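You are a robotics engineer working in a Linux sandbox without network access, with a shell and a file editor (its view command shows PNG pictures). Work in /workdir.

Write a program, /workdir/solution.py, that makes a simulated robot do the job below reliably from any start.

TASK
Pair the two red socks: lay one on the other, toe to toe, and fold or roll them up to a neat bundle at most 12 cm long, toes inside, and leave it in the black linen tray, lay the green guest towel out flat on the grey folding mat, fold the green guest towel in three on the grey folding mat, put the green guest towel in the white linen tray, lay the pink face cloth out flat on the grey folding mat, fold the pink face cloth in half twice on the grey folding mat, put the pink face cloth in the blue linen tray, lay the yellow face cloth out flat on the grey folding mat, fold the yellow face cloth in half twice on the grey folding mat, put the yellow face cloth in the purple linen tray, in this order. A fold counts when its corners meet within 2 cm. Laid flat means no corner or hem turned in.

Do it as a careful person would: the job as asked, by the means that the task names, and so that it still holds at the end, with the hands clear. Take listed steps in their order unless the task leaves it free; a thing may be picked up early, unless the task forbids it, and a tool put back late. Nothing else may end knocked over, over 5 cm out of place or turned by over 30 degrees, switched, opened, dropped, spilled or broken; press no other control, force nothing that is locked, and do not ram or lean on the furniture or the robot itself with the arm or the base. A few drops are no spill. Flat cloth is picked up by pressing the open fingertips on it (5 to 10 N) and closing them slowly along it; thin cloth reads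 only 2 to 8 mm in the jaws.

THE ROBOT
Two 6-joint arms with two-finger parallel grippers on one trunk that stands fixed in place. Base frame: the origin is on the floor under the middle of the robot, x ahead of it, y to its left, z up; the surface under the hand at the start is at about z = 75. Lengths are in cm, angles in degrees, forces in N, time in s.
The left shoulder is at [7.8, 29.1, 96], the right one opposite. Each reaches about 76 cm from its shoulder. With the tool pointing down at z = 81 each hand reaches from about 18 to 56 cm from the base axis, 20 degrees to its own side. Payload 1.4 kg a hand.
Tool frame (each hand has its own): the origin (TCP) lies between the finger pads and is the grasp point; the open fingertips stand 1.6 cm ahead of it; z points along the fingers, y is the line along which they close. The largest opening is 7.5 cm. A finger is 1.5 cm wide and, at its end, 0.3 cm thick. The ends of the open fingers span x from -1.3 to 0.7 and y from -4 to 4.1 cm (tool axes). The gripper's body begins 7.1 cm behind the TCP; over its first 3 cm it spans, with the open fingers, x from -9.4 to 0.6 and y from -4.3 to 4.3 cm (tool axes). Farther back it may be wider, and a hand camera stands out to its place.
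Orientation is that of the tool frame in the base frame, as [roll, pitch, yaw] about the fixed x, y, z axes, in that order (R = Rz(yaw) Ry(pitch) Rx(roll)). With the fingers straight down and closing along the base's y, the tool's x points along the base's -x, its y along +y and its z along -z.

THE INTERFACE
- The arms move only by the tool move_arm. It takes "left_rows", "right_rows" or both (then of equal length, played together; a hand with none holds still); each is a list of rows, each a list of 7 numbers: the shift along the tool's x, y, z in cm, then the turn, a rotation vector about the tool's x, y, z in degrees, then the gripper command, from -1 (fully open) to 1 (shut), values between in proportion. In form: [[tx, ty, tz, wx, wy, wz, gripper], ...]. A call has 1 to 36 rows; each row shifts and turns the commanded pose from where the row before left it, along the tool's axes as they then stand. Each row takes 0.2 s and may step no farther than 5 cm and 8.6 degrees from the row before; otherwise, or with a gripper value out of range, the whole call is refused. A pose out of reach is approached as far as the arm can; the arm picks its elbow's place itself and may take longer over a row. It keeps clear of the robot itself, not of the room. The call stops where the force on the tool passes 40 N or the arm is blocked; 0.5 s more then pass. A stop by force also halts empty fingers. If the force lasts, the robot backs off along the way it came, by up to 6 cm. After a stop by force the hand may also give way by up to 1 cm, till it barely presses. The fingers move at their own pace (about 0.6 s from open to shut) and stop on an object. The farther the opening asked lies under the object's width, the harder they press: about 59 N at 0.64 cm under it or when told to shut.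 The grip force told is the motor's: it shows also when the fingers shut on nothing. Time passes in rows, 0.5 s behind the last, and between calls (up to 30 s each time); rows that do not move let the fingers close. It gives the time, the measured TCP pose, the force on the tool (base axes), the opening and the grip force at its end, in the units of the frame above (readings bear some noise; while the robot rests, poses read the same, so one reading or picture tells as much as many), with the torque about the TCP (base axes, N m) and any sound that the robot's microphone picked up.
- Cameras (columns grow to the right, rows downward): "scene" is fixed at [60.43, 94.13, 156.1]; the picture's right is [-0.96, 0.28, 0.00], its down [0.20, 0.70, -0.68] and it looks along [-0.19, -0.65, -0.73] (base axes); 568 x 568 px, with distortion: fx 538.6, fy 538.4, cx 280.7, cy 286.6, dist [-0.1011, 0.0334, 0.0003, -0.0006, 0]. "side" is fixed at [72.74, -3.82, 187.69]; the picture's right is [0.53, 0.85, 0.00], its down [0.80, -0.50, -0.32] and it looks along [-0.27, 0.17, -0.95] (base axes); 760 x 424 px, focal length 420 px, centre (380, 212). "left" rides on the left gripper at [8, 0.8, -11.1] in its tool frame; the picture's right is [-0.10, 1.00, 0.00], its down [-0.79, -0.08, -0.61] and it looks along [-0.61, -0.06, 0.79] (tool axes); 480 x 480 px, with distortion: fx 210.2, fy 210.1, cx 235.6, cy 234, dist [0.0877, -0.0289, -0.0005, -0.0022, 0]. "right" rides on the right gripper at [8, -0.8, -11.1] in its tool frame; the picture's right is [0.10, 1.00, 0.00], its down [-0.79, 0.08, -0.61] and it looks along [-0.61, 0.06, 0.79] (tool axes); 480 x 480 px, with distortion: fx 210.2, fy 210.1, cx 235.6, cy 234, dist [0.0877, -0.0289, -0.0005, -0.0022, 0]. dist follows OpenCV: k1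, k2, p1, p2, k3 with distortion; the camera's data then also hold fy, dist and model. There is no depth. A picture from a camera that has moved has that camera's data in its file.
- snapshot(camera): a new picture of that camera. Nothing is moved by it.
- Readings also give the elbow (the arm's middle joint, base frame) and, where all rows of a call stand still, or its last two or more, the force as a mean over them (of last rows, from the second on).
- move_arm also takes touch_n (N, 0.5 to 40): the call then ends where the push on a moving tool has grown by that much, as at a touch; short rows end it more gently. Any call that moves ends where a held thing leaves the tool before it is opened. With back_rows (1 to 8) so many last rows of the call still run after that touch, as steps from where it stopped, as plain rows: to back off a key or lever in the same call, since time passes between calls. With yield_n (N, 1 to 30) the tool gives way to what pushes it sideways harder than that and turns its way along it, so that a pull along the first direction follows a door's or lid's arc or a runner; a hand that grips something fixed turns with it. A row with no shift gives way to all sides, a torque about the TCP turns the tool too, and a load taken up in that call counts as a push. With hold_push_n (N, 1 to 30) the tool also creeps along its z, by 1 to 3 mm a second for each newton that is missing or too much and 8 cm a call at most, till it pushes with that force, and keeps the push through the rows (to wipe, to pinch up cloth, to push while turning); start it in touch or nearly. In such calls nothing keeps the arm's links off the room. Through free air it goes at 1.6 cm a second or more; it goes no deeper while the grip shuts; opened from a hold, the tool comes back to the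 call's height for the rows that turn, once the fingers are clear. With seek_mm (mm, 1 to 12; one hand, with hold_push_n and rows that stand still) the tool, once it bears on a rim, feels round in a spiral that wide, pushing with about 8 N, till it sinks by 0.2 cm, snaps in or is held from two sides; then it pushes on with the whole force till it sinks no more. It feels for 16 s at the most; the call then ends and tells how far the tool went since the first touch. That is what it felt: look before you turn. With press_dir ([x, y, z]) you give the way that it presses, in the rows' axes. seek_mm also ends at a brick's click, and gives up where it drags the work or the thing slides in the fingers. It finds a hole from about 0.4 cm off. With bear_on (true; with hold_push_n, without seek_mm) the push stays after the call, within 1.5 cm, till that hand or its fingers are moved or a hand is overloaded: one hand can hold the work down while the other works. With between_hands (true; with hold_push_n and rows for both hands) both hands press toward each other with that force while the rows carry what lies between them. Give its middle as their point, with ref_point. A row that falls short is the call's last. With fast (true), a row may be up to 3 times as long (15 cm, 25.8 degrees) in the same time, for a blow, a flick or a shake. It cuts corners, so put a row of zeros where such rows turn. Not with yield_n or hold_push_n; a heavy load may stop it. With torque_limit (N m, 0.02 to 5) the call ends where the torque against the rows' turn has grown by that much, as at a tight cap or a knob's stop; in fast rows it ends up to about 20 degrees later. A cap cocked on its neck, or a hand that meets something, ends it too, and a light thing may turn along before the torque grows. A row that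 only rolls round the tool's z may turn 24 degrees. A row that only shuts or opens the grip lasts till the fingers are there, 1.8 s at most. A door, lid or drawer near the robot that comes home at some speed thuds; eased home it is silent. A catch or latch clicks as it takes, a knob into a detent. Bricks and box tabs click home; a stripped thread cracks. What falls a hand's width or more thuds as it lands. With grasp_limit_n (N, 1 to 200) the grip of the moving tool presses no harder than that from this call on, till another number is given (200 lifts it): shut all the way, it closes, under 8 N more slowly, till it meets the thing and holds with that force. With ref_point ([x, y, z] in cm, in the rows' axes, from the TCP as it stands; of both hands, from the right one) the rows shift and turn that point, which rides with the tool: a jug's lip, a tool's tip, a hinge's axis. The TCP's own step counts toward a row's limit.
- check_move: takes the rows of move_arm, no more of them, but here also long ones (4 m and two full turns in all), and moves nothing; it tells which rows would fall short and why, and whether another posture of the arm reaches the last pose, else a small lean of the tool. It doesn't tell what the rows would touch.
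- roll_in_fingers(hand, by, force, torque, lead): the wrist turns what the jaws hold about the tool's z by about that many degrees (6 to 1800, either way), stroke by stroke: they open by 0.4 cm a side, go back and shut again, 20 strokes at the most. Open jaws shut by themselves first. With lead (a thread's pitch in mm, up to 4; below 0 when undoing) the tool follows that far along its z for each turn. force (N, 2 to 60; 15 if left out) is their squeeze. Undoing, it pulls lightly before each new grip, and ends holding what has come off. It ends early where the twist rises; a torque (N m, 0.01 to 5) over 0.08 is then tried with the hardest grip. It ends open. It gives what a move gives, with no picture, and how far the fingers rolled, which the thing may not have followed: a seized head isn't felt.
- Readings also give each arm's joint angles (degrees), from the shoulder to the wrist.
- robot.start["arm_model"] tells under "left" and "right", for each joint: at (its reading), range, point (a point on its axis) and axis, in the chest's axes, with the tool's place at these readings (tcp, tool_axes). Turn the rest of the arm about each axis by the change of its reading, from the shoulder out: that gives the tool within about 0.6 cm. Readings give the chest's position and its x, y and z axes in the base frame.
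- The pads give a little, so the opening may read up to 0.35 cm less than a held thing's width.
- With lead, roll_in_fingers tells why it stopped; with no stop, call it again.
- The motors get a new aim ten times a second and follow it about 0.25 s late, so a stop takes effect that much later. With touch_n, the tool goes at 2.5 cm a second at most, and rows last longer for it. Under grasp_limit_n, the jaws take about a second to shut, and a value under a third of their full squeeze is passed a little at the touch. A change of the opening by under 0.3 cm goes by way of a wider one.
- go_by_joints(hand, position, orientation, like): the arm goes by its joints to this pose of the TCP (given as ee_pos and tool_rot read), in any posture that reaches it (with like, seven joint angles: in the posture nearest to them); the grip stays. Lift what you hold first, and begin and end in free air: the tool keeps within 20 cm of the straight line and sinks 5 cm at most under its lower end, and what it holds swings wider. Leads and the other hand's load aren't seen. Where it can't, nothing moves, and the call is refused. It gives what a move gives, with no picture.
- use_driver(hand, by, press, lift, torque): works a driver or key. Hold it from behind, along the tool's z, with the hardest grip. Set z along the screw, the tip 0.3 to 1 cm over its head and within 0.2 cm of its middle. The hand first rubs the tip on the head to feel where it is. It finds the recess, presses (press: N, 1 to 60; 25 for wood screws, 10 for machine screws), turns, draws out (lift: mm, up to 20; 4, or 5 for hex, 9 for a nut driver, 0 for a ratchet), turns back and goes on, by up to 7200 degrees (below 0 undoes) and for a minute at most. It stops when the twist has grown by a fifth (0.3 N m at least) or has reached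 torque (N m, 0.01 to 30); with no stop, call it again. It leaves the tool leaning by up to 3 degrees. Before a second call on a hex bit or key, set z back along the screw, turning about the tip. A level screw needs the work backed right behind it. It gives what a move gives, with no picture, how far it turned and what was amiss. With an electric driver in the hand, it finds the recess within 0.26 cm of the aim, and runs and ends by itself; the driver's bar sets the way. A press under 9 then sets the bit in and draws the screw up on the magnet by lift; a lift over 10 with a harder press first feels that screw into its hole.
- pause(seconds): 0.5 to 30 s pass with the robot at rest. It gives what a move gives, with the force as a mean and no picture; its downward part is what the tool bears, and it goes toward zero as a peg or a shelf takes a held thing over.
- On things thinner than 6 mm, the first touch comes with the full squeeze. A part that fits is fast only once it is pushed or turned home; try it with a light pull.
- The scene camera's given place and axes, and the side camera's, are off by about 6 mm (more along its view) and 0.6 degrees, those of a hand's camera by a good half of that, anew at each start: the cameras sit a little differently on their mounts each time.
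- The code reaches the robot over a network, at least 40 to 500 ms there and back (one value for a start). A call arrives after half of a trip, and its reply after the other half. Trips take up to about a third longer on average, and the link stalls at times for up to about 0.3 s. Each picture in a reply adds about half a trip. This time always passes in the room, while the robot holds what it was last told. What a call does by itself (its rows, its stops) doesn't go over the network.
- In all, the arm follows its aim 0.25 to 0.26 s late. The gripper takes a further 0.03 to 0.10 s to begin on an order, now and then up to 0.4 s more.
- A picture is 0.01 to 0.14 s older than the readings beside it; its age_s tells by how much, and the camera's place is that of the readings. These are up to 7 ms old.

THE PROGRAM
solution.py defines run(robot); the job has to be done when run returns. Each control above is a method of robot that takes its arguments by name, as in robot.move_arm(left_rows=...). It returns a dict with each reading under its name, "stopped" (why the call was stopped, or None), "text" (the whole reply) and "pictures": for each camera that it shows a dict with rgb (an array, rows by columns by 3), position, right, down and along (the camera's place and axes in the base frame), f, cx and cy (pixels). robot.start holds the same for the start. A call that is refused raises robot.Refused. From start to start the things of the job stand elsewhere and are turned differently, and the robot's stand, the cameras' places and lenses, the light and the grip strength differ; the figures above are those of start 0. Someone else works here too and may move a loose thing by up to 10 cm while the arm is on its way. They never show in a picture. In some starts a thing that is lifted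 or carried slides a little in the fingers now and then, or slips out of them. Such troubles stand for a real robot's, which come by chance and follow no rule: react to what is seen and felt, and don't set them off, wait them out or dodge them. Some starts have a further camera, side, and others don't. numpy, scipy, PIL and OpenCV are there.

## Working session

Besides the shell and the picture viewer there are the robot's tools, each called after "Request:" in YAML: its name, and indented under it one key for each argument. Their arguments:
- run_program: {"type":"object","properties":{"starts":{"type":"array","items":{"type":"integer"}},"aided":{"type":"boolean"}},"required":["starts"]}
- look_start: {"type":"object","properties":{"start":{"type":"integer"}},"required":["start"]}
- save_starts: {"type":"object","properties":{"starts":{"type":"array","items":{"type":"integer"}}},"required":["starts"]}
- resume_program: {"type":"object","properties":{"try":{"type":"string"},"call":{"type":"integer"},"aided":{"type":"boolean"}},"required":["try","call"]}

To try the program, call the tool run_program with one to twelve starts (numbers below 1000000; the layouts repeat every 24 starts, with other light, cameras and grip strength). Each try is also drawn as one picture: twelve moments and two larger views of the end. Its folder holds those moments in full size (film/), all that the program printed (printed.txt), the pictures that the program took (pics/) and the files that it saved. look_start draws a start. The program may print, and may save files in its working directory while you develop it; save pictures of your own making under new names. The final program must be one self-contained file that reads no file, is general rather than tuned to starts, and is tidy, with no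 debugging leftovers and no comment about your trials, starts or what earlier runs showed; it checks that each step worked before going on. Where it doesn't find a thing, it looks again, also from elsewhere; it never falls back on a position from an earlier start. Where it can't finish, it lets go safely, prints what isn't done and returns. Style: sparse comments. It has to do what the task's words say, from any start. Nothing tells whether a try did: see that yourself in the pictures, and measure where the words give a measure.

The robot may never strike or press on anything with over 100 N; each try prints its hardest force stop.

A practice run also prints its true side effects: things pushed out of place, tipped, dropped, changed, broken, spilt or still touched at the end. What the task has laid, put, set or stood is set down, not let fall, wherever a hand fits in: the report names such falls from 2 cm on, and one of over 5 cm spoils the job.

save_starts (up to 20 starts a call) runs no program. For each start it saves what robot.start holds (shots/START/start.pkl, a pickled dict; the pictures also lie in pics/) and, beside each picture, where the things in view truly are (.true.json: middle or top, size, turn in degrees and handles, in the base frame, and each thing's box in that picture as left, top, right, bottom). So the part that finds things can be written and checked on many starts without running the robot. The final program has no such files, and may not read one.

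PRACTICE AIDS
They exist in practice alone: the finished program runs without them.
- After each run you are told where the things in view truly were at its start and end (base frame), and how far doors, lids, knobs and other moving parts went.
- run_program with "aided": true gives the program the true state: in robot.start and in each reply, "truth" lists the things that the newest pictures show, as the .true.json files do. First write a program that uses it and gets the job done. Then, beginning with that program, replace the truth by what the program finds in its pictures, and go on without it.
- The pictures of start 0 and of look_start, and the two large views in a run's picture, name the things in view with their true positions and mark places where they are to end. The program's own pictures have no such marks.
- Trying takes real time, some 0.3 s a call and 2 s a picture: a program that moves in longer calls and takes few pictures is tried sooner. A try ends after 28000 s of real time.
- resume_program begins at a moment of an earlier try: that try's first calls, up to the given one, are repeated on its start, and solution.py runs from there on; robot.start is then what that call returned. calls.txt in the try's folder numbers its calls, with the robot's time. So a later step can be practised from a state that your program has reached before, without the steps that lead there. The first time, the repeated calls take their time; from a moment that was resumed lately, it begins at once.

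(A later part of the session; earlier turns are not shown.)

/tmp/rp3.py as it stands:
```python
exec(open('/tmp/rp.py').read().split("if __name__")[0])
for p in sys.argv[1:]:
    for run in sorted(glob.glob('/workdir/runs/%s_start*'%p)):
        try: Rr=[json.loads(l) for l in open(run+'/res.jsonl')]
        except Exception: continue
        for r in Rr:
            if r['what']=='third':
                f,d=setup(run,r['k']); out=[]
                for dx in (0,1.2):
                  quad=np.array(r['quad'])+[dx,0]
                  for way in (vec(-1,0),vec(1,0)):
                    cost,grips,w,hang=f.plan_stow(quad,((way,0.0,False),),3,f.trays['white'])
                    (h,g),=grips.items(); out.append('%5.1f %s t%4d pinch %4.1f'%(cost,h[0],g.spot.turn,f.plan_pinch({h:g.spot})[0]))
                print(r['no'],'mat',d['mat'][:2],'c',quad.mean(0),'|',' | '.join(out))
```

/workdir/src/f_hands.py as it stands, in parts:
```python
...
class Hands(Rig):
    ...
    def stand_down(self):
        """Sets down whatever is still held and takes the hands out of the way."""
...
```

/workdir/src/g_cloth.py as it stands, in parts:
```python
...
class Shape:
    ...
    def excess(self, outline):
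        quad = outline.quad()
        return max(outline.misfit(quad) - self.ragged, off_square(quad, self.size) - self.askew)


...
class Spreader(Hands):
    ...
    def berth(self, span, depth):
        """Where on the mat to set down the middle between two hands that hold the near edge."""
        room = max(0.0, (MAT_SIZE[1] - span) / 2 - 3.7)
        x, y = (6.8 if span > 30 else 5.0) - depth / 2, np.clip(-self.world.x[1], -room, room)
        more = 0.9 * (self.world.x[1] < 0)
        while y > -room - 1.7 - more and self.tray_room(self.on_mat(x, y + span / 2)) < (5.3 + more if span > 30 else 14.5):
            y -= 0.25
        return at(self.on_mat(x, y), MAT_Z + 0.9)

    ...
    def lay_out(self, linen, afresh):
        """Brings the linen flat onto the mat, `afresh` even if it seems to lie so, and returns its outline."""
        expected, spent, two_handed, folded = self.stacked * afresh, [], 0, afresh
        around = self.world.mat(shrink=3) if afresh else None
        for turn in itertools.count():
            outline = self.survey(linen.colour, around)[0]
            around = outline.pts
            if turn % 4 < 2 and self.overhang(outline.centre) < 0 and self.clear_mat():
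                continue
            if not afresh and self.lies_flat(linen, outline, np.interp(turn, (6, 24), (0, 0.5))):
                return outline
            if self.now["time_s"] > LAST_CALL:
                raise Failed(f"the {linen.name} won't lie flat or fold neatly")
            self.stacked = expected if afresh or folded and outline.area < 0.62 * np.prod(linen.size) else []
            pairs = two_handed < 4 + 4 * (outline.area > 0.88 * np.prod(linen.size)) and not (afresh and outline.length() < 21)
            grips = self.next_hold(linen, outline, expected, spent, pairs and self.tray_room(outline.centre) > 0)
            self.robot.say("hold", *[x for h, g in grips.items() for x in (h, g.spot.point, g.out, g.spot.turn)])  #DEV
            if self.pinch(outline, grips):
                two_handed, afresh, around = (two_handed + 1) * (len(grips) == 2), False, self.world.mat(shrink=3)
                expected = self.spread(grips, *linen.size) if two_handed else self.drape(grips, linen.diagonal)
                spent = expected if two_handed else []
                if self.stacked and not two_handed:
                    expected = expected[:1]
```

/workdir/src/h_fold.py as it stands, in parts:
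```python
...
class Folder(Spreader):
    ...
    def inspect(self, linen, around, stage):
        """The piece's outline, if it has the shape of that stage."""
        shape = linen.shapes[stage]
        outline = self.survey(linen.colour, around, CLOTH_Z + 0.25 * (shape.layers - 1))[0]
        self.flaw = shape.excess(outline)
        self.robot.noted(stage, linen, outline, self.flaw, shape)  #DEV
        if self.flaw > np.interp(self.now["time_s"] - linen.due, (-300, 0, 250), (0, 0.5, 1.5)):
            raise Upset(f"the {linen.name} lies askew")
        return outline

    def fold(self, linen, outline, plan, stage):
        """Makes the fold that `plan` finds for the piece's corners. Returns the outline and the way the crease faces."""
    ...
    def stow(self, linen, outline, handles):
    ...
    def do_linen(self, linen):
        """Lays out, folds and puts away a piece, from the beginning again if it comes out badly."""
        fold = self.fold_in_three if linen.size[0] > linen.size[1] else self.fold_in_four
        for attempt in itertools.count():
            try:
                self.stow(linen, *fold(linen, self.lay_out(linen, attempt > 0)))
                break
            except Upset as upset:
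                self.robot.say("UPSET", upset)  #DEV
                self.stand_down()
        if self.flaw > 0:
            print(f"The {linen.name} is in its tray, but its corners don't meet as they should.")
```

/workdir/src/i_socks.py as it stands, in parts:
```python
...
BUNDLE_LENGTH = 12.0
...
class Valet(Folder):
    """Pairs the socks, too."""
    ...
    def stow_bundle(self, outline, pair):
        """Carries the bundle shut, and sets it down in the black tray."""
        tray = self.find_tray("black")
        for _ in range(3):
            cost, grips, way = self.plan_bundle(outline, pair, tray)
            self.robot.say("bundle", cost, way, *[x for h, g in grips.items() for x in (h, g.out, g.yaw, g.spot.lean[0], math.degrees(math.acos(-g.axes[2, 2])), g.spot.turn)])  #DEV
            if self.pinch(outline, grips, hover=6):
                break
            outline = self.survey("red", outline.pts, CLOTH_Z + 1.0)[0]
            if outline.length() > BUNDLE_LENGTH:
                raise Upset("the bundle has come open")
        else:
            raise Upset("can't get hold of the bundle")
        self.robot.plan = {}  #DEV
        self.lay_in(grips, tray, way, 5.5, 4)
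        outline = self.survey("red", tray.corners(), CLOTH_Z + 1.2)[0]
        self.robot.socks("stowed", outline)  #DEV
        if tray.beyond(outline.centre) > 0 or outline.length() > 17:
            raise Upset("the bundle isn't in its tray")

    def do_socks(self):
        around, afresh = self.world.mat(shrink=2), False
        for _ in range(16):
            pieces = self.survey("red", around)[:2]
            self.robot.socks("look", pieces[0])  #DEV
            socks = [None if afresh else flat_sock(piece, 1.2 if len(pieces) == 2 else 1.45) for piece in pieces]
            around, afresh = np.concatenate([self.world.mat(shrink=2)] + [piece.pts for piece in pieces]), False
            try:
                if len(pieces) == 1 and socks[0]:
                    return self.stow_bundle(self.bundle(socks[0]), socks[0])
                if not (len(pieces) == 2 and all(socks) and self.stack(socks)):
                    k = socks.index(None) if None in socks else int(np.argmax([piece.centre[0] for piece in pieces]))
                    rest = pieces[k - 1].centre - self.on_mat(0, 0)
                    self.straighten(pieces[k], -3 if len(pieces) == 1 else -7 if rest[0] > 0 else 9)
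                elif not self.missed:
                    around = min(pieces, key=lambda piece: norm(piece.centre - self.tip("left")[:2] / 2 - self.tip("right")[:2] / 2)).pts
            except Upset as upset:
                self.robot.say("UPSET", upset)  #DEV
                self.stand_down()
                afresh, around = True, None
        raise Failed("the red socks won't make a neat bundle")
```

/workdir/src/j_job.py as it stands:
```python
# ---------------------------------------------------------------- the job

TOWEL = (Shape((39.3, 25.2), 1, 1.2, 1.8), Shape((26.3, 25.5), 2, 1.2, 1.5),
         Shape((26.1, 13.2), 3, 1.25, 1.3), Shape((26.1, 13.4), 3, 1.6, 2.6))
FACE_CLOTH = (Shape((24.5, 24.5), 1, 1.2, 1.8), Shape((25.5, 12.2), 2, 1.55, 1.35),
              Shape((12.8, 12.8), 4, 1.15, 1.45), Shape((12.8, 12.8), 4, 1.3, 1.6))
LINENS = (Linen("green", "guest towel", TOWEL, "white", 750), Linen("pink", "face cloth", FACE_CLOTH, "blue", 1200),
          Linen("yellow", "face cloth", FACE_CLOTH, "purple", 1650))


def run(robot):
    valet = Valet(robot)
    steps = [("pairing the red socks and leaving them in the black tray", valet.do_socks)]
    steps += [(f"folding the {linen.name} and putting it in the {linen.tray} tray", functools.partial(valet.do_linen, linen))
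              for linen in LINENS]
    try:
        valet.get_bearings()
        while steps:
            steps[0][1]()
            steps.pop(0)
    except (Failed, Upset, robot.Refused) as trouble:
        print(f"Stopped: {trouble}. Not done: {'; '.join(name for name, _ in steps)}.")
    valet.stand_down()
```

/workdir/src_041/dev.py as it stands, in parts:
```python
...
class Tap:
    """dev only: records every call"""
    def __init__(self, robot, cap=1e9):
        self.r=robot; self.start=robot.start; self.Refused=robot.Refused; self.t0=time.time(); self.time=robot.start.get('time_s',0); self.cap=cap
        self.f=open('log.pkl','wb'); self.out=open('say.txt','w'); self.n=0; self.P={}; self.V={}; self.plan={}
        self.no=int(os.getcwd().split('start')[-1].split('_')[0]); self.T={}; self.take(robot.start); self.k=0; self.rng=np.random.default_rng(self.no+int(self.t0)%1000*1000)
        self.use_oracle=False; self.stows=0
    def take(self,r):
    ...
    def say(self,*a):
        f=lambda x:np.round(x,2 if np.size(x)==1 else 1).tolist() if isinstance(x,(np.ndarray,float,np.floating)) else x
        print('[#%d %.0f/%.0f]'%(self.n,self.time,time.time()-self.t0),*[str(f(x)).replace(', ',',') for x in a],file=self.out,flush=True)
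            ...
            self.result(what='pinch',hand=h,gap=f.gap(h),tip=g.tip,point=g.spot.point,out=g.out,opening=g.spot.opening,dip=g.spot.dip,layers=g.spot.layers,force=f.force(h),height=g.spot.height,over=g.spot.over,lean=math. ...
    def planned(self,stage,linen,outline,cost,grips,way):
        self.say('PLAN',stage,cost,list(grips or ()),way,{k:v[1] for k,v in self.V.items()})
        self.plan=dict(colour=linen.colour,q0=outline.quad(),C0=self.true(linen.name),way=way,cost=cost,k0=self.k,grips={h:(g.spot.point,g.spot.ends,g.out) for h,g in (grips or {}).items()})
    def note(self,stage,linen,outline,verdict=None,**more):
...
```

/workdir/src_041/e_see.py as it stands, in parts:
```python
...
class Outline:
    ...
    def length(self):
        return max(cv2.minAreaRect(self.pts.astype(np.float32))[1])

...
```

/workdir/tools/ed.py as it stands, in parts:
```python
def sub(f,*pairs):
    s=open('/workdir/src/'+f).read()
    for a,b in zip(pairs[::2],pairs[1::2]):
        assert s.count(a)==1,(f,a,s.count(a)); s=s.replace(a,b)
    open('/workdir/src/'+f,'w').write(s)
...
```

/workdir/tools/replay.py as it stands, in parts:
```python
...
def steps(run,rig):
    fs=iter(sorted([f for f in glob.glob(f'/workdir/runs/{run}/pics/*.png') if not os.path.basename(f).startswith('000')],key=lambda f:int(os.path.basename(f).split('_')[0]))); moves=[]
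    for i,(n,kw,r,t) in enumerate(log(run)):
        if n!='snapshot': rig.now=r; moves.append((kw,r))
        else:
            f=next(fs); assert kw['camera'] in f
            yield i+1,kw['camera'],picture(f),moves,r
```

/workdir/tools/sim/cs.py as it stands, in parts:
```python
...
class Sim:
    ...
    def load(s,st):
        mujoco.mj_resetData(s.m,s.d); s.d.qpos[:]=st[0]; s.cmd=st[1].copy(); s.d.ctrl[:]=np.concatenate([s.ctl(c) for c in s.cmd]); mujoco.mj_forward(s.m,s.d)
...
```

```bash
cd /workdir; export OMP_NUM_THREADS=1; cat > /tmp/e2.py <<'E'
exec(open('/workdir/tools/ed.py').read())
sub('g_cloth.py',"f\"the {linen.name} won't lie flat or fold neatly\"","f\"the time has run out over the {linen.name}\"")
sub('i_socks.py',"outline.length() > 17:","outline.length() > BUNDLE_LENGTH + 1.3:","for _ in range(16):","for _ in range(12):")
sub('h_fold.py',
'''        self.flaw = shape.excess(outline)
        self.robot.noted(stage, linen, outline, self.flaw, shape)  #DEV
        if self.flaw > np''','''        self.robot.noted(stage, linen, outline, shape.excess(outline), shape)  #DEV
        if shape.excess(outline) > np''',
'''< 1.5:
                    return
''','''< 1.5:
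                    return outline
''',
'''                self.stow(linen, *fold(''','''                outline = self.stow(linen, *fold(''',
"        if self.flaw > 0:","        if linen.shapes[3].excess(outline) > 0:")
sub('dev.py',
"    def planned(self,stage,linen,outline,cost,grips,way):\n","""    def stage_name(self,stage,linen):
        return stage if isinstance(stage,str) else (('again','part','third','stowed') if linen.colour=='green' else ('again','half','quarter','stowed'))[stage]
    def noted(self,stage,linen,outline,flaw,shape):
        name='again' if self.again else self.stage_name(stage,linen); self.again=False
        self.note(name,linen,outline,round(flaw,2),size=shape.size)
    def planned(self,stage,linen,outline,cost,grips,way):
        stage=self.stage_name(stage,linen)
""",
"self.use_oracle=False; self.stows=0","self.use_oracle=False; self.stows=0; self.again=False",
"self.no=int(os.getcwd().split('start')[-1].split('_')[0]);","self.no=int((re.findall(r'start(\\d+)',os.getcwd()) or [0])[-1]);")
open('/workdir/src/x_dev.py','w').write('''job=run
def run(robot):
    tap=Tap(robot,CAP if 'truth' in robot.start else 1e9); init=Valet.__init__
    def hooked(self,r): tap.rig=self; init(self,r)
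    Valet.__init__=hooked
    try: job(tap); tap.say('END')
    except (Exception,TimeUp): tap.say('ABORT',traceback.format_exc()[-700:])
CAP=5700
''')
sub('j_job.py',"            steps.pop(0)\n","            robot.say('DONE', steps[0][0])  #DEV\n            steps.pop(0)\n",
"    valet.stand_down()","        robot.say('FAILED', trouble)  #DEV\n    valet.stand_down()")
E
python3 /tmp/e2.py; ./mk.sh; (python3 tools/fake.py 0 > /tmp/f0.txt 2>&1 & python3 /tmp/rp.py 041 > /tmp/rp.txt 2>&1; wait); cat /tmp/f0.txt | cut -c1-170; cut -c1-250 /tmp/rp.txt
```

```text
Stopped: the time has run out over the pink face cloth. Not done: folding the pink face cloth and putting it in the blue tray; folding the yellow face cloth and putting i
[#2 4/1] stack 0.81 [45.7,7.3] [28.3,1.3]
[#40 86/2] DONE pairing the red socks and leaving them in the black tray
[#64 137/10] PLAN part 3.73 ['left','right'] [0.0,-1.0] {}
[#79 165/12] PLAN third 2.96 ['left','right'] [-0.0,1.0] {}
[#94 196/13] UPSET the green guest towel lies askew
[#112 235/16] PLAN part 3.21 ['left','right'] [-0.0,-1.0] {}
[#127 261/17] UPSET the green guest towel lies askew
[#145 299/23] PLAN part 3.39 ['left','right'] [-0.0,-1.0] {}
[#160 326/25] PLAN third 3.16 ['left','right'] [0.0,1.0] {}
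[#175 357/26] UPSET the green guest towel lies askew
[#193 396/30] PLAN part 3.37 ['left','right'] [-0.0,-1.0] {}
[#208 422/31] UPSET the green guest towel lies askew
[#226 461/38] PLAN part 3.71 ['left','right'] [0.0,-1.0] {}
[#241 489/39] UPSET the green guest towel lies askew
[#259 526/46] PLAN part 3.63 ['left','right'] [0.0,-1.0] {}
[#274 555/48] PLAN third 3.03 ['left','right'] [-0.0,1.0] {}
[#289 588/49] UPSET the green guest towel lies askew
[#307 626/58] PLAN part 3.7 ['left','right'] [0.0,-1.0] {}
[#322 655/60] PLAN third 2.91 ['left','right'] [-0.0,1.0] {}
[#337 688/60] UPSET the green guest towel lies askew
[#355 727/69] PLAN part 3.67 ['left','right'] [0.0,-1.0] {}
[#370 755/71] PLAN third 2.94 ['left','right'] [-0.0,1.0] {}
[#387 791/72] PLAN stow 0.8 ['left'] [-1.0,-0.0] {}
[#398 817/73] DONE folding the green guest towel and putting it in the white tray
[#416 857/74] PLAN half 1.19 ['right','left'] [1.0,-0.0] {}
[#428 881/75] UPSET the pink face cloth lies askew
[#444 922/75] PLAN half 1.19 ['right','left'] [1.0,0.0] {}
[#456 945/76] PLAN quarter 0.03 ['left'] [-0.0,1.0] {}
[#468 968/76] PLAN stow 0.12 ['left'] [0.1,1.0] {}
[#483 999/77] UPSET the pink face cloth isn't in its tray
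[#507 1052/78] PLAN half 1.19 ['right','left'] [1.0,0.0] {}
[#519 1076/79] PLAN quarter 0.03 ['left'] [-0.0,1.0] {}
[#531 1099/79] PLAN stow 0.08 ['left'] [0.0,1.0] {}
[#546 1130/80] UPSET the pink face cloth isn't in its tray
[#570 1187/81] PLAN half 1.29 ['right','left'] [1.0,0.0] {}
[#582 1210/81] PLAN quarter 0.03 ['left'] [-0.0,1.0] {}
[#594 1233/82] PLAN stow 0.11 ['left'] [0.1,1.0] {}
[#609 1264/82] UPSET the pink face cloth isn't in its tray
[#633 1323/84] PLAN half 1.18 ['right','left'] [1.0,-0.0] {}
[#645 1346/84] PLAN quarter 0.02 ['left'] [0.0,1.0] {}
[#657 1370/85] PLAN stow 0.06 ['left'] [0.0,1.0] {}
[#672 1400/85] UPSET the pink face cloth isn't in its tray
[#696 1454/87] PLAN half 1.19 ['right','left'] [1.0,-0.0] {}
[#708 1478/87] PLAN quarter 0.03 ['left'] [-0.0,1.0] {}
[#720 1501/87] PLAN stow 0.09 ['left'] [0.1,1.0] {}
[#735 1532/88] UPSET the pink face cloth isn't in its tray
[#759 1589/89] PLAN half 1.19 ['right','left'] [1.0,0.0] {}
[#771 1613/90] PLAN quarter 0.03 ['left'] [-0.0,1.0] {}
[#783 1636/90] PLAN stow 0.1 ['left'] [0.0,1.0] {}
[#798 1666/91] UPSET the pink face cloth isn't in its tray
[#822 1720/92] PLAN half 1.17 ['right','left'] [1.0,-0.0] {}
[#834 1743/93] PLAN quarter 0.03 ['left'] [-0.0,1.0] {}
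[#846 1766/93] PLAN stow 0.1 ['left'] [0.0,1.0] {}
[#861 1797/94] UPSET the pink face cloth isn't in its tray
[#885 1851/95] PLAN half 1.19 ['right','left'] [1.0,-0.0] {}
[#897 1874/96] PLAN quarter 0.02 ['left'] [0.0,1.0] {}
[#909 1897/96] PLAN stow 0.1 ['left'] [0.1,1.0] {}
[#924 1927/97] UPSET the pink face cloth isn't in its tray
[#935 1954/97] FAILED the time has run out over the pink face cloth
[#936 1958/97] END
cpu 96.952988361
168 mat [34.2  7.2  0.2] a [48.  19.1] b [23.2 17.7] goals [51.1 -6.1] [ 25.4 -10.3] cost 3.6 pinch 1.6 route 0.3 {'l': (array([45.5, 16.4]), 10), 'r': (array([25.9, 15.2]), -60)} tray room [11.  12.5]
168 mat [34.   7.2  0.1] a [50.1 17.6] b [25.3 18.1] goals [51.5 -8.1] [25.3 -7.8] cost 3.2 pinch 1.0 route 0.5 {'l': (array([47.4, 15.1]), 10), 'r': (array([27.9, 15.4]), -60)} tray room [12.5 12.1]
169 mat [33.4  2.5  0.9] a [49.7 17.6] b [25.2 18.6] goals [51.3 -7.3] [25.2 -8.6] cost 3.3 pinch 1.1 route 0.4 {'l': (array([47. , 15.1]), 10), 'r': (array([27.7, 15.9]), -60)} tray room [7.8 5.9]
170 mat [ 32.9 -18.3  -0.7] a [ 22.4 -26.4] b [ 47.3 -27.6] goals [24.7  1.2] [50.7 -1.8] cost 7.0 pinch 1.8 route 0.4 {'l': (array([ 28.1, -24.1]), 60), 'r': (array([ 44.9, -24.9]), -10)} tray room [31.  30.1]
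170 mat [ 32.8 -18.4  -0.9] a [ 23.1 -26.5] b [ 47.9 -26.3] goals [23.3 -2. ] [49.5 -1.5] cost 7.4 pinch 2.0 route 0.6 {'l': (array([ 28.7, -23.8]), 60), 'r': (array([ 45.3, -23.7]), -10)} tray room [31.  28.7]
172 mat [33.4 -7.7  0.3] a [ 22.6 -16.7] b [ 47.6 -18.7] goals [22.6  9. ] [48.8  7.1] cost 5.1 pinch 1.1 route 0.3 {'l': (array([ 26.9, -14.5]), 60), 'r': (array([ 45.2, -15.9]), -30)} tray room [31.9 33.9]
172 mat [33.3 -7.6  0.2] a [ 23.2 -18. ] b [ 48.  -17.9] goals [22.2  9. ] [48.2  7.8] cost 5.1 pinch 1.6 route 0.3 {'l': (array([ 27.3, -15.4]), 60), 'r': (array([ 45.3, -15.3]), -10)} tray room [33.3 33.2]
173 mat [34.2 16.9 -1. ] a [48.3 25.1] b [23.5 25.4] goals [50.2 -0.1] [23.8 -2. ] cost 7.0 pinch 1.7 route 0.5 {'l': (array([45.7, 22.5]), 10), 'r': (array([29. , 22.8]), -60)} tray room [14.7 14.3]
175 mat [32.2 -8.1 -0.7] a [ 23.1 -18.7] b [ 48.1 -18.2] goals [22.7  8.7] [48.6  9.3] cost 6.0 pinch 2.3 route 0.4 {'l': (array([ 27.1, -16. ]), 60), 'r': (array([ 45.4, -15.6]), -10)} tray room [33.1 32.2]
175 mat [32.1 -8.2 -0.7] a [ 23.2 -18.3] b [ 47.9 -18. ] goals [22.8  7.7] [48.8  8.4] cost 5.3 pinch 1.6 route 0.4 {'l': (array([ 27.3, -15.6]), 60), 'r': (array([ 45.3, -15.5]), -10)} tray room [32.6 32. ]
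180 mat [34.3 11.9 -1. ] a [49.2 20.7] b [24.5 20.8] goals [50.  -5.5] [23.5 -5.4] cost 3.5 pinch 1.4 route 0.4 {'l': (array([46.6, 18.1]), 10), 'r': (array([27.1, 18.2]), -60)} tray room [14.1 14. ]
```

```bash
cd /workdir; grep -h "placed" runs/04[01]_*/say.txt | awk '{print $4,$5,$6}' | paste - - - - - - ; grep -c . runs/040_start161/say.txt; grep -B2 -A12 "#13 33" runs/040_start161/say.txt | cut -c1-200
```

```text
-0.8 -0.4 -0.45	-1.19 0.29 -0.49	-1.38 -0.3 -0.34	-3.04 -0.75 2.21	-0.91 -0.47 -0.34	-0.61 -0.14 -0.55
-0.58 -0.24 -0.72	-1.82 0.06 2.38	-3.06 1.83 2.99	-1.35 -0.61 -0.13	-1.26 0.07 -0.3	-1.15 -0.53 -0.32
-0.23 -0.17 -0.71	-0.96 -0.18 -0.6	-1.2 0.35 0.49	-0.99 -0.32 -0.27	-1.17 0.07 -0.28	-1.1 0.12 -0.4
-2.04 2.07 1.55	0.24 -1.48 0.97	-2.2 0.4 2.15	-1.39 -0.04 -0.57	-0.32 -0.73 0.21	-1.33 -1.0 0.15
-0.78 -0.58 -0.44	-1.19 -0.22 -0.35	-1.34 -0.82 0.1	-1.4 0.03 0.71	-2.08 -1.16 1.02	-1.69 -0.46 0.25
245
[#8 16/28] down [44.5,-12.1,75.6] [-0.7,0.1,1.1] [38.1,-39.2,75.6] [-0.9,1.0,2.7]
[#9 21/57] shut [45.0,-13.9,75.5] [0.5,-0.8,5.8] 0.24 28.6 [39.2,-37.5,75.6] [0.7,-0.9,4.8] 0.3 7.1
[#13 33/160] SOCKS look 193.4 28.61 [1.1,1.8,1.3,1.7,1.3]
[#15 36/164] SOCKS fold 185.72 27.86 [1.1,1.8,1.3,1.7,1.3]
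[#17 38/169] SOCKS fold 185.16 27.85 [1.1,1.8,1.3,1.7,1.3]
[#19 40/174] SOCKS fold 185.12 27.88 [1.1,1.8,1.3,1.7,1.3]
[#19 40/174] UPSET the socks won't fold
[#25 50/191] SOCKS look 195.24 28.52 [1.1,1.8,1.3,1.7,1.3]
[#27 56/201] close left [0.1,-0.1] 0.0 yaw/lean -33.08 8.06
[#28 59/219] down [30.8,-14.5,75.7] [-1.2,0.8,3.7]
[#29 64/289] shut [29.7,-16.1,75.9] [-0.8,1.3,4.3] 0.39 11.8
[#33 78/403] SOCKS look 182.48 20.8 [2.0,5.7,2.6,3.4,1.5]
[#35 81/408] close right [-0.1,0.0] 0.009999999776482582 yaw/lean 4.96 4.0
[#36 84/417] down [30.4,-31.8,75.6] [0.1,0.9,6.9]
[#37 88/481] shut [30.1,-29.7,75.8] [-0.1,-0.1,4.9] 0.39 20.5
```

```bash
cd /workdir; export OMP_NUM_THREADS=1; cat > /tmp/bx.py <<'E'
import glob,json,pickle,numpy as np
np.set_printoptions(precision=1,suppress=True,linewidth=200)
for run in sorted(glob.glob('/workdir/runs/04[01]_start*')):
    try: R=[json.loads(l) for l in open(run+'/res.jsonl')]
    except Exception: continue
    for r in R:
        if r['what'] in('part','third') and r['err']<5:
            m=pickle.load(open(glob.glob(run+'/v/%03d_*.pkl'%r['k'])[0],'rb'))['mat']
            print(run[-3:],r['what'],'matx %.1f'%m[0],'before',np.sort(np.array(r['q0'])[:,0])-m[0],'after',np.sort(np.array(r['quad'])[:,0])-m[0])
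E
python3 /tmp/bx.py; python3 /tmp/rp3.py 041 2>&1 | cut -c1-200
```

```text
145 part matx 33.3 before [-9.6 -8.2 16.4 16.9] after [-9.5 -8.7 16.  16.8]
145 third matx 33.3 before [-9.5 -8.6 16.1 16.8] after [-9.7 -9.5 16.3 16.6]
145 part matx 33.2 before [-9.5 -7.8 16.2 17.7] after [-9.1 -8.  15.9 17.9]
149 part matx 34.1 before [-10.   -8.8  15.3  16.8] after [-10.3 -10.   14.8  16.2]
149 third matx 34.1 before [-10.3 -10.   14.8  16.2] after [-10.9  -9.9  14.8  16.4]
149 part matx 34.1 before [-9.9 -9.1 15.5 16.1] after [-10.4  -9.8  14.7  16.1]
151 part matx 32.0 before [-8.7 -8.1 16.7 16.8] after [-9.6 -8.4 16.  16.1]
151 third matx 32.0 before [-9.5 -8.4 16.  16.1] after [-10.   -9.5  15.8  16.7]
165 part matx 34.0 before [-8.2 -7.7 17.5 17.5] after [-8.4 -7.1 16.9 17.6]
165 third matx 34.0 before [-8.4 -7.1 17.  17.6] after [-8.7 -8.4 16.8 18.4]
166 part matx 33.2 before [-9.1 -8.2 16.2 17.4] after [-8.9 -8.3 15.9 17.5]
166 third matx 33.3 before [-9.  -8.3 15.9 17.5] after [-9.1 -8.4 17.3 17.6]
166 part matx 33.2 before [-10.2  -8.5  15.4  17. ] after [-10.3  -9.1  14.8  17. ]
168 part matx 34.2 before [-9.1 -8.4 14.6 17.6] after [-11.   -8.7  13.8  17. ]
168 third matx 34.0 before [-10.8  -8.6  13.9  17.1] after [-11.2  -9.7  14.2  16.7]
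168 part matx 34.0 before [-9.  -8.8 16.5 16.5] after [-8.7 -8.7 16.1 17.5]
168 third matx 33.9 before [-8.7 -8.6 16.1 17.5] after [-9.4 -9.2 16.5 17.3]
169 part matx 33.4 before [-8.4 -8.3 17.  17.1] after [-8.2 -8.2 16.3 17.9]
169 third matx 33.3 before [-8.2 -8.1 16.4 17.9] after [-8.8 -8.5 17.  17.8]
170 part matx 32.9 before [-9.8 -8.9 15.9 16.8] after [-10.5  -8.2  14.4  17.9]
170 part matx 32.8 before [-9.8 -9.2 15.7 16.3] after [-9.7 -9.5 15.1 16.7]
170 third matx 32.8 before [-9.6 -9.5 15.1 16.7] after [-9.7 -9.6 16.9 17.5]
172 part matx 33.4 before [-9.8 -9.1 15.9 16.2] after [-10.8 -10.8  14.1  15.4]
172 third matx 33.4 before [-10.8 -10.7  14.2  15.5] after [-10.8 -10.   14.3  16.3]
172 part matx 33.3 before [-9.5 -8.8 14.5 16.6] after [-11.1 -10.1  14.6  14.9]
172 third matx 33.3 before [-11.1 -10.1  14.6  14.9] after [-10.8 -10.1  14.1  16. ]
173 part matx 34.2 before [-10.5  -8.8  15.2  16. ] after [-10.7 -10.3  14.2  16.1]
173 third matx 34.2 before [-10.7 -10.3  14.1  16. ] after [-10.6 -10.5  14.4  16. ]
175 part matx 32.2 before [-9.2 -7.8 16.4 17.6] after [-9.5 -9.1 15.9 16.4]
175 third matx 32.2 before [-9.5 -9.1 15.9 16.4] after [-9.6 -9.3 16.5 16.8]
175 part matx 32.1 before [-9.3 -8.6 15.9 16.9] after [-9.3 -8.9 15.8 16.7]
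180 part matx 34.3 before [-9.5 -8.3 15.8 17.4] after [-10.8  -9.8  15.   15.7]
180 third matx 34.2 before [-10.7  -9.7  15.   15.7] after [-10.6  -9.9  16.   16.5]
168 mat [34.   7.1] c [37.7  7.9] |   2.2 l t  -6 pinch  1.2 |   1.8 l t  -6 pinch  1.0 |   1.7 l t  -6 pinch  0.8 |   2.0 l t  -6 pinch  1.2
168 mat [33.9  7.2] c [38.9 -1.6] |   2.0 l t   1 pinch  1.1 |   8.4 l t 181 pinch  6.4 |   1.6 l t   1 pinch  0.6 |   9.9 l t 181 pinch  7.9
169 mat [33.3  2.5] c [38.9 -2.5] |   2.1 l t   2 pinch  0.7 |   9.1 l t 182 pinch  6.4 |   1.8 l t   2 pinch  0.3 |  10.6 l t 182 pinch  7.8
170 mat [ 32.8 -18.3] c [37.8 -7.8] |  17.8 l t   1 pinch 16.0 |   6.4 l t   1 pinch  6.4 |   3.3 l t   1 pinch  1.5 |   7.8 l t   1 pinch  7.8
172 mat [33.4 -7.6] c [37.  -7.2] |  19.8 l t   5 pinch 18.7 |   7.4 r t   5 pinch  1.0 |  13.8 l t   5 pinch 12.7 |   7.5 r t   5 pinch  1.1
172 mat [33.3 -7.6] c [36.8 -6.6] |  19.7 l t   5 pinch 18.5 |   7.0 r t   5 pinch  1.0 |  14.5 l t   5 pinch 13.4 |   7.1 r t   5 pinch  1.1
173 mat [34.2 16.8] c [37.7 10.4] |   3.2 l t  -4 pinch  3.0 |   1.2 l t  -4 pinch  0.7 |   2.0 l t 175 pinch  0.7 |   1.5 l t  -4 pinch  0.8
175 mat [32.2 -8.1] c [37.   2.7] |  16.6 l t 177 pinch 14.7 |   2.5 l t  -2 pinch  1.7 |   3.2 l t 177 pinch  1.5 |   2.4 l t  -2 pinch  1.6
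180 mat [34.2 11.8] c [38.4  0.8] |  14.5 l t   1 pinch 13.4 |   4.0 l t   1 pinch  2.5 |   2.1 l t 181 pinch  0.7 |   8.4 l t 181 pinch  6.4
```

```bash
cd /workdir; export OMP_NUM_THREADS=1; sed -i 's/(6.8 if span > 30 else 5.0)/(6.1 if span > 30 else 5.0)/' src/g_cloth.py; ./mk.sh; cp -r src src_042; python3 - <<'E'
used=range(181,260)
print([(s,s%24) for s in range(192,216)])
E
```

```text
[(192, 0), (193, 1), (194, 2), (195, 3), (196, 4), (197, 5), (198, 6), (199, 7), (200, 8), (201, 9), (202, 10), (203, 11), (204, 12), (205, 13), (206, 14), (207, 15), (208, 16), (209, 17), (210, 18), (211, 19), (212, 20), (213, 21), (214, 22), (215, 23)]
```

Request:
run_program:
  starts: [192,193,194,196,197,201,204,206,209,211,213,214]
  aided: true

```text
start 192: the program ran to its end; ended at 1359 s after 579 calls; force stops 1, the hardest at 40 N; side effects: none; picture: runs/042_start192/film.png
truly, at the start (base frame, cm): linen sock top [71.1, 40.1, 75.4], turned 102.0 degrees; red sock middle [26.3, 3.8, 75.7], its own corners (two of the hem, then the upper outer ends) [[18.8, -8.7, 75.8], [32.4, 1.3, 75.8], [29.8, 18.6, 75.8], [24.3, 17.4, 76.0]], the middle of its top edge [25.0, 1.2, 75.4], 100% lying open; red sock middle [43.6, 9.7, 75.7], its own corners (two of the hem, then the upper outer ends) [[37.6, -3.5, 75.8], [50.0, 7.9, 75.8], [45.6, 24.8, 75.8], [40.2, 23.1, 76.0]], the middle of its top edge [42.7, 7.0, 75.4], 100% lying open; green guest towel middle [63.0, 19.0, 77.6], its own corners [[64.6, 26.9, 75.3], [71.3, 18.8, 75.7], [54.6, 8.6, 75.4], [66.5, 24.7, 80.6]], 22% lying open; grey folding mat top [34.0, 7.2, 75.3], turned 90.0 degrees; linen towel top [33.0, 38.7, 75.4], turned -90.0 degrees; pink face cloth middle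 [30.8, -25.2, 77.0], its own corners [[24.7, -19.0, 76.2], [28.1, -26.4, 75.3], [23.2, -33.8, 75.7], [28.0, -17.8, 75.8]], 31% lying open; linen pink top [26.0, 57.1, 75.4], turned -94.0 degrees; yellow face cloth middle [63.2, -6.9, 76.8], its own corners [[72.9, -8.3, 77.5], [67.7, -13.5, 75.3], [55.5, -16.9, 77.1], [69.3, -1.5, 75.3]], 31% lying open; linen yellow top [44.0, 56.4, 75.4], turned -90.0 degrees; white linen tray middle [33.0, 38.7, 76.5], turned -90.0 degrees
truly, at the end (base frame, cm): linen sock top [71.1, 40.1, 75.4], turned 102.0 degrees; red sock middle [70.0, 39.8, 77.2], its own corners (two of the hem, then the upper outer ends) [[71.1, 38.6, 76.6], [66.6, 43.2, 79.7], [65.7, 41.0, 75.5], [67.1, 35.7, 75.9]], the middle of its top edge [67.7, 37.3, 76.9], 34% lying open; red sock middle [69.9, 39.8, 77.0], its own corners (two of the hem, then the upper outer ends) [[65.3, 40.5, 76.7], [66.3, 41.6, 78.9], [65.2, 41.4, 75.7], [66.5, 36.5, 76.8]], the middle of its top edge [70.6, 37.7, 77.6], 29% lying open; green guest towel middle [31.9, 38.5, 76.5], its own corners [[43.9, 30.8, 78.1], [18.9, 32.8, 77.5], [20.2, 44.3, 78.0], [45.1, 42.5, 76.4]], 35% lying open; grey folding mat top [34.0, 7.2, 75.3], turned 90.0 degrees; linen towel top [32.9, 38.8, 75.4], turned -90.0 degrees; pink face cloth middle [26.0, 56.8, 76.7], its own corners [[20.7, 50.2, 76.3], [19.8, 51.2, 76.0], [19.5, 53.4, 77.7], [20.0, 51.6, 76.6]], 28% lying open; linen pink top [26.0, 57.1, 75.4], turned -94.0 degrees; yellow face cloth middle [43.7, 55.6, 76.6], its own corners [[37.6, 52.2, 78.5], [38.0, 49.8, 75.9], [38.0, 49.1, 76.5], [37.8, 49.8, 77.2]], 27% lying open; linen yellow top [44.0, 56.4, 75.4], turned -90.0 degrees; blue linen tray middle [26.0, 57.1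, 76.5], turned -94.0 degrees; white linen tray middle [32.9, 38.8, 76.5], turned -90.0 degrees; purple linen tray middle [44.0, 56.4, 76.5], turned -90.0 degrees; address label middle [37.5, 73.0, 82.5], turned -90.0 degrees; label feeder middle [40.1, 73.0, 78.7], turned -90.0 degrees
The pink face cloth is in its tray, but its corners don't meet as they should.

start 193: the program ran to its end; ended at 1358 s after 563 calls; force stops 0; side effects: parcel label tipped; parcel label was pushed out of place; wash yellow is still touched; picture: runs/042_start193/film.png
truly, at the start (base frame, cm): linen sock top [70.8, 32.0, 75.4], turned -168.0 degrees; red sock middle [25.7, -1.5, 75.7], its own corners (two of the hem, then the upper outer ends) [[19.5, -14.6, 75.8], [32.0, -3.4, 75.8], [27.8, 13.6, 75.8], [22.4, 11.9, 76.0]], the middle of its top edge [24.7, -4.2, 75.4], 100% lying open; red sock middle [42.1, 5.1, 75.7], its own corners (two of the hem, then the upper outer ends) [[35.1, -7.7, 75.8], [48.3, 2.8, 75.8], [45.1, 20.0, 75.8], [39.6, 18.6, 76.0]], the middle of its top edge [40.9, 2.5, 75.4], 100% lying open; green guest towel middle [60.0, 10.7, 77.8], its own corners [[60.6, 17.4, 75.3], [68.4, 11.6, 75.8], [52.4, -0.5, 75.4], [63.4, 16.9, 80.5]], 22% lying open; grey folding mat top [34.0, 2.2, 75.3], turned 90.0 degrees; linen towel top [32.3, 33.0, 75.4], turned -88.0 degrees; pink face cloth middle [38.4, -30.9, 77.1], its own corners [[31.6, -25.2, 76.1], [35.1, -32.7, 75.3], [32.4, -38.1, 80.0], [35.8, -23.2, 76.5]], 26% lying open; linen pink top [24.3, 53.9, 75.4], turned -87.0 degrees; yellow face cloth middle [60.1, -23.4, 76.6], its own corners [[68.0, -17.3, 76.1], [67.1, -27.6, 75.3], [61.1, -35.6, 75.3], [62.2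, -13.3, 75.3]], 35% lying open; linen yellow top [44.0, 51.4, 75.4], turned -90.0 degrees; white linen tray middle [32.3, 33.0, 76.5], turned -88.0 degrees
truly, at the end (base frame, cm): linen sock top [70.8, 32.0, 75.4], turned -168.0 degrees; red sock middle [70.8, 31.7, 77.2], its own corners (two of the hem, then the upper outer ends) [[71.3, 30.3, 77.1], [67.7, 35.9, 79.0], [66.6, 33.6, 75.6], [67.7, 28.3, 75.6]], the middle of its top edge [67.8, 29.0, 77.9], 34% lying open; red sock middle [70.9, 31.1, 77.2], its own corners (two of the hem, then the upper outer ends) [[68.1, 30.1, 76.8], [66.5, 33.9, 78.2], [67.0, 33.8, 75.8], [67.4, 29.0, 76.4]], the middle of its top edge [70.2, 28.5, 77.6], 27% lying open; green guest towel middle [31.2, 33.1, 76.4], its own corners [[18.9, 27.0, 78.0], [43.5, 28.0, 78.7], [43.4, 39.1, 76.6], [18.1, 37.7, 76.3]], 34% lying open; grey folding mat top [34.0, 2.2, 75.3], turned 90.0 degrees; linen towel top [32.3, 33.0, 75.4], turned -88.0 degrees; pink face cloth middle [24.2, 53.8, 76.7], its own corners [[19.0, 47.6, 77.1], [18.8, 49.3, 77.9], [18.5, 47.4, 75.8], [19.3, 46.5, 76.7]], 28% lying open; linen pink top [24.2, 54.0, 75.4], turned -87.0 degrees; yellow face cloth middle [38.3, 15.9, 76.4], its own corners [[33.4, 16.0, 75.5], [51.4, 10.9, 76.4], [46.5, 19.8, 77.9], [27.5, 15.1, 79.2]], 30% lying open; linen yellow top [44.0, 51.4, 75.4], turned -90.0 degrees; address label middle [58.9, 8.9, 75.0], turned 47.0 degrees; white linen tray middle [32.3, 33.0, 76.5], turned -88.0 degrees; black linen tray middle [70.8, 32.0, 76.5], turned -168.0 degrees; purple linen tray middle [44.0, 51.4, 76.5], turned -90.0 degrees; blue linen tray middle [24.2, 54.0, 76.5], turned -87.0 degrees
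truly, parts that move: light switch rocker turns from -7 (shut) to 7 (open) degrees: -7 at the start, -7 to -7 on the way, -7 at the end; brown carton right bottom flap turns from 90 (shut) to 0 (open) degrees: -0 at the start, -0 to -0 on the way, -0 at the end

start 194: the program ran to its end; ended at 1277 s after 502 calls; force stops 1, the hardest at 40 N; side effects: none; picture: runs/042_start194/film.png
truly, at the start (base frame, cm): linen sock top [67.1, 10.3, 75.4], turned 88.0 degrees; red sock middle [27.5, -12.9, 75.7], its own corners (two of the hem, then the upper outer ends) [[19.4, -25.0, 75.8], [33.5, -15.7, 75.8], [31.9, 1.7, 75.8], [26.3, 0.8, 76.0]], the middle of its top edge [26.2, -15.4, 75.4], 100% lying open; red sock middle [43.4, -18.3, 75.7], its own corners (two of the hem, then the upper outer ends) [[37.3, -31.5, 75.8], [49.8, -20.1, 75.8], [45.4, -3.2, 75.9], [40.0, -4.9, 76.0]], the middle of its top edge [42.5, -21.0, 75.4], 100% lying open; green guest towel middle [61.5, -11.6, 77.9], its own corners [[62.5, -4.4, 75.3], [69.8, -11.3, 75.8], [54.2, -22.8, 75.4], [65.0, -6.0, 80.0]], 21% lying open; grey folding mat top [34.0, -17.8, 75.3], turned 90.0 degrees; linen towel top [33.0, 13.7, 75.4], turned -90.0 degrees; pink face cloth middle [41.8, -49.9, 77.0], its own corners [[34.6, -44.4, 76.1], [39.0, -52.0, 75.3], [37.7, -60.7, 75.3], [37.8, -42.9, 76.4]], 30% lying open; linen pink top [26.0, 31.4, 75.4], turned -90.0 degrees; yellow face cloth middle [59.5, -39.8, 76.9], its own corners [[67.6, -33.7, 77.5], [67.4, -42.6, 76.5], [61.3, -52.6, 76.8], [58.9, -31.2, 75.3]], 32% lying open; linen yellow top [45.2, 31.9, 75.4], turned -87.0 degrees; white linen tray middle [33.0, 13.7, 76.5], turned -90.0 degrees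; blue linen tray middle [26.0, 31.4, 76.5], turned -90.0 degrees; purple linen tray middle [45.2, 31.9, 76.5], turned -87.0 degrees
truly, at the end (base frame, cm): linen sock top [67.1, 10.3, 75.4], turned 88.0 degrees; red sock middle [66.6, 9.2, 77.3], its own corners (two of the hem, then the upper outer ends) [[66.9, 7.4, 76.4], [64.2, 13.1, 80.5], [63.8, 12.7, 75.6], [62.3, 7.2, 75.8]], the middle of its top edge [64.1, 7.9, 76.5], 30% lying open; red sock middle [66.5, 9.5, 77.2], its own corners (two of the hem, then the upper outer ends) [[62.8, 12.3, 77.2], [63.3, 13.0, 79.4], [63.5, 11.8, 76.1], [62.4, 7.5, 76.9]], the middle of its top edge [66.4, 7.7, 77.8], 28% lying open; green guest towel middle [31.6, 14.1, 76.3], its own corners [[43.7, 8.3, 77.2], [18.6, 10.1, 76.3], [18.8, 21.1, 77.2], [43.8, 20.2, 77.3]], 35% lying open; grey folding mat top [34.0, -17.8, 75.3], turned 90.0 degrees; linen towel top [31.7, 15.1, 75.4], turned -90.0 degrees; pink face cloth middle [26.6, 31.5, 76.7], its own corners [[21.2, 25.6, 77.2], [20.6, 27.2, 77.6], [20.8, 25.3, 75.7], [21.9, 24.3, 77.3]], 27% lying open; linen pink top [25.9, 31.6, 75.4], turned -90.0 degrees; yellow face cloth middle [45.5, 32.1, 76.9], its own corners [[39.9, 26.2, 76.3], [39.5, 26.3, 75.7], [40.4, 27.4, 77.6], [39.1, 27.0, 76.9]], 27% lying open; linen yellow top [45.2, 31.9, 75.4], turned -87.0 degrees; address label middle [37.5, 48.0, 82.5], turned -90.0 degrees; blue linen tray middle [25.9, 31.6, 76.5], turned -90.0 degrees; label feeder middle [40.1, 48.0, 78.7], turned -90.0 degrees; red tape gun middle [35.4, 62.9, 77.9], turned 2.0 degrees; purple linen tray middle [45.2, 31.9, 76.5], turned -87.0 degrees; brown carton right bottom flap middle [25.8, 79.5, 75.4], turned to -0.0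 degrees (shut 90.0, open 0.0)
truly, parts that move: brown carton right bottom flap turns from 90 (shut) to 0 (open) degrees: -0 at the start, -0 to -0 on the way, -0 at the end; light switch rocker turns from -7 (shut) to 7 (open) degrees: -7 at the start, -7 to -7 on the way, -7 at the end; brown carton back bottom flap turns from 90 (shut) to 0 (open) degrees: 0 at the start, 0 to 0 on the way, 0 at the end; brown carton back wall turns from 90 (shut) to 0 (open) degrees: 178 at the start, 178 to 178 on the way, 178 at the end; brown carton right wall turns from 90 (shut) to 0 (open) degrees: 2 at the start, 2 to 2 on the way, 2 at the end

start 196: the program ran to its end; ended at 1412 s after 607 calls; force stops 1, the hardest at 40 N; side effects: wash yellow is still touched; picture: runs/042_start196/film.png
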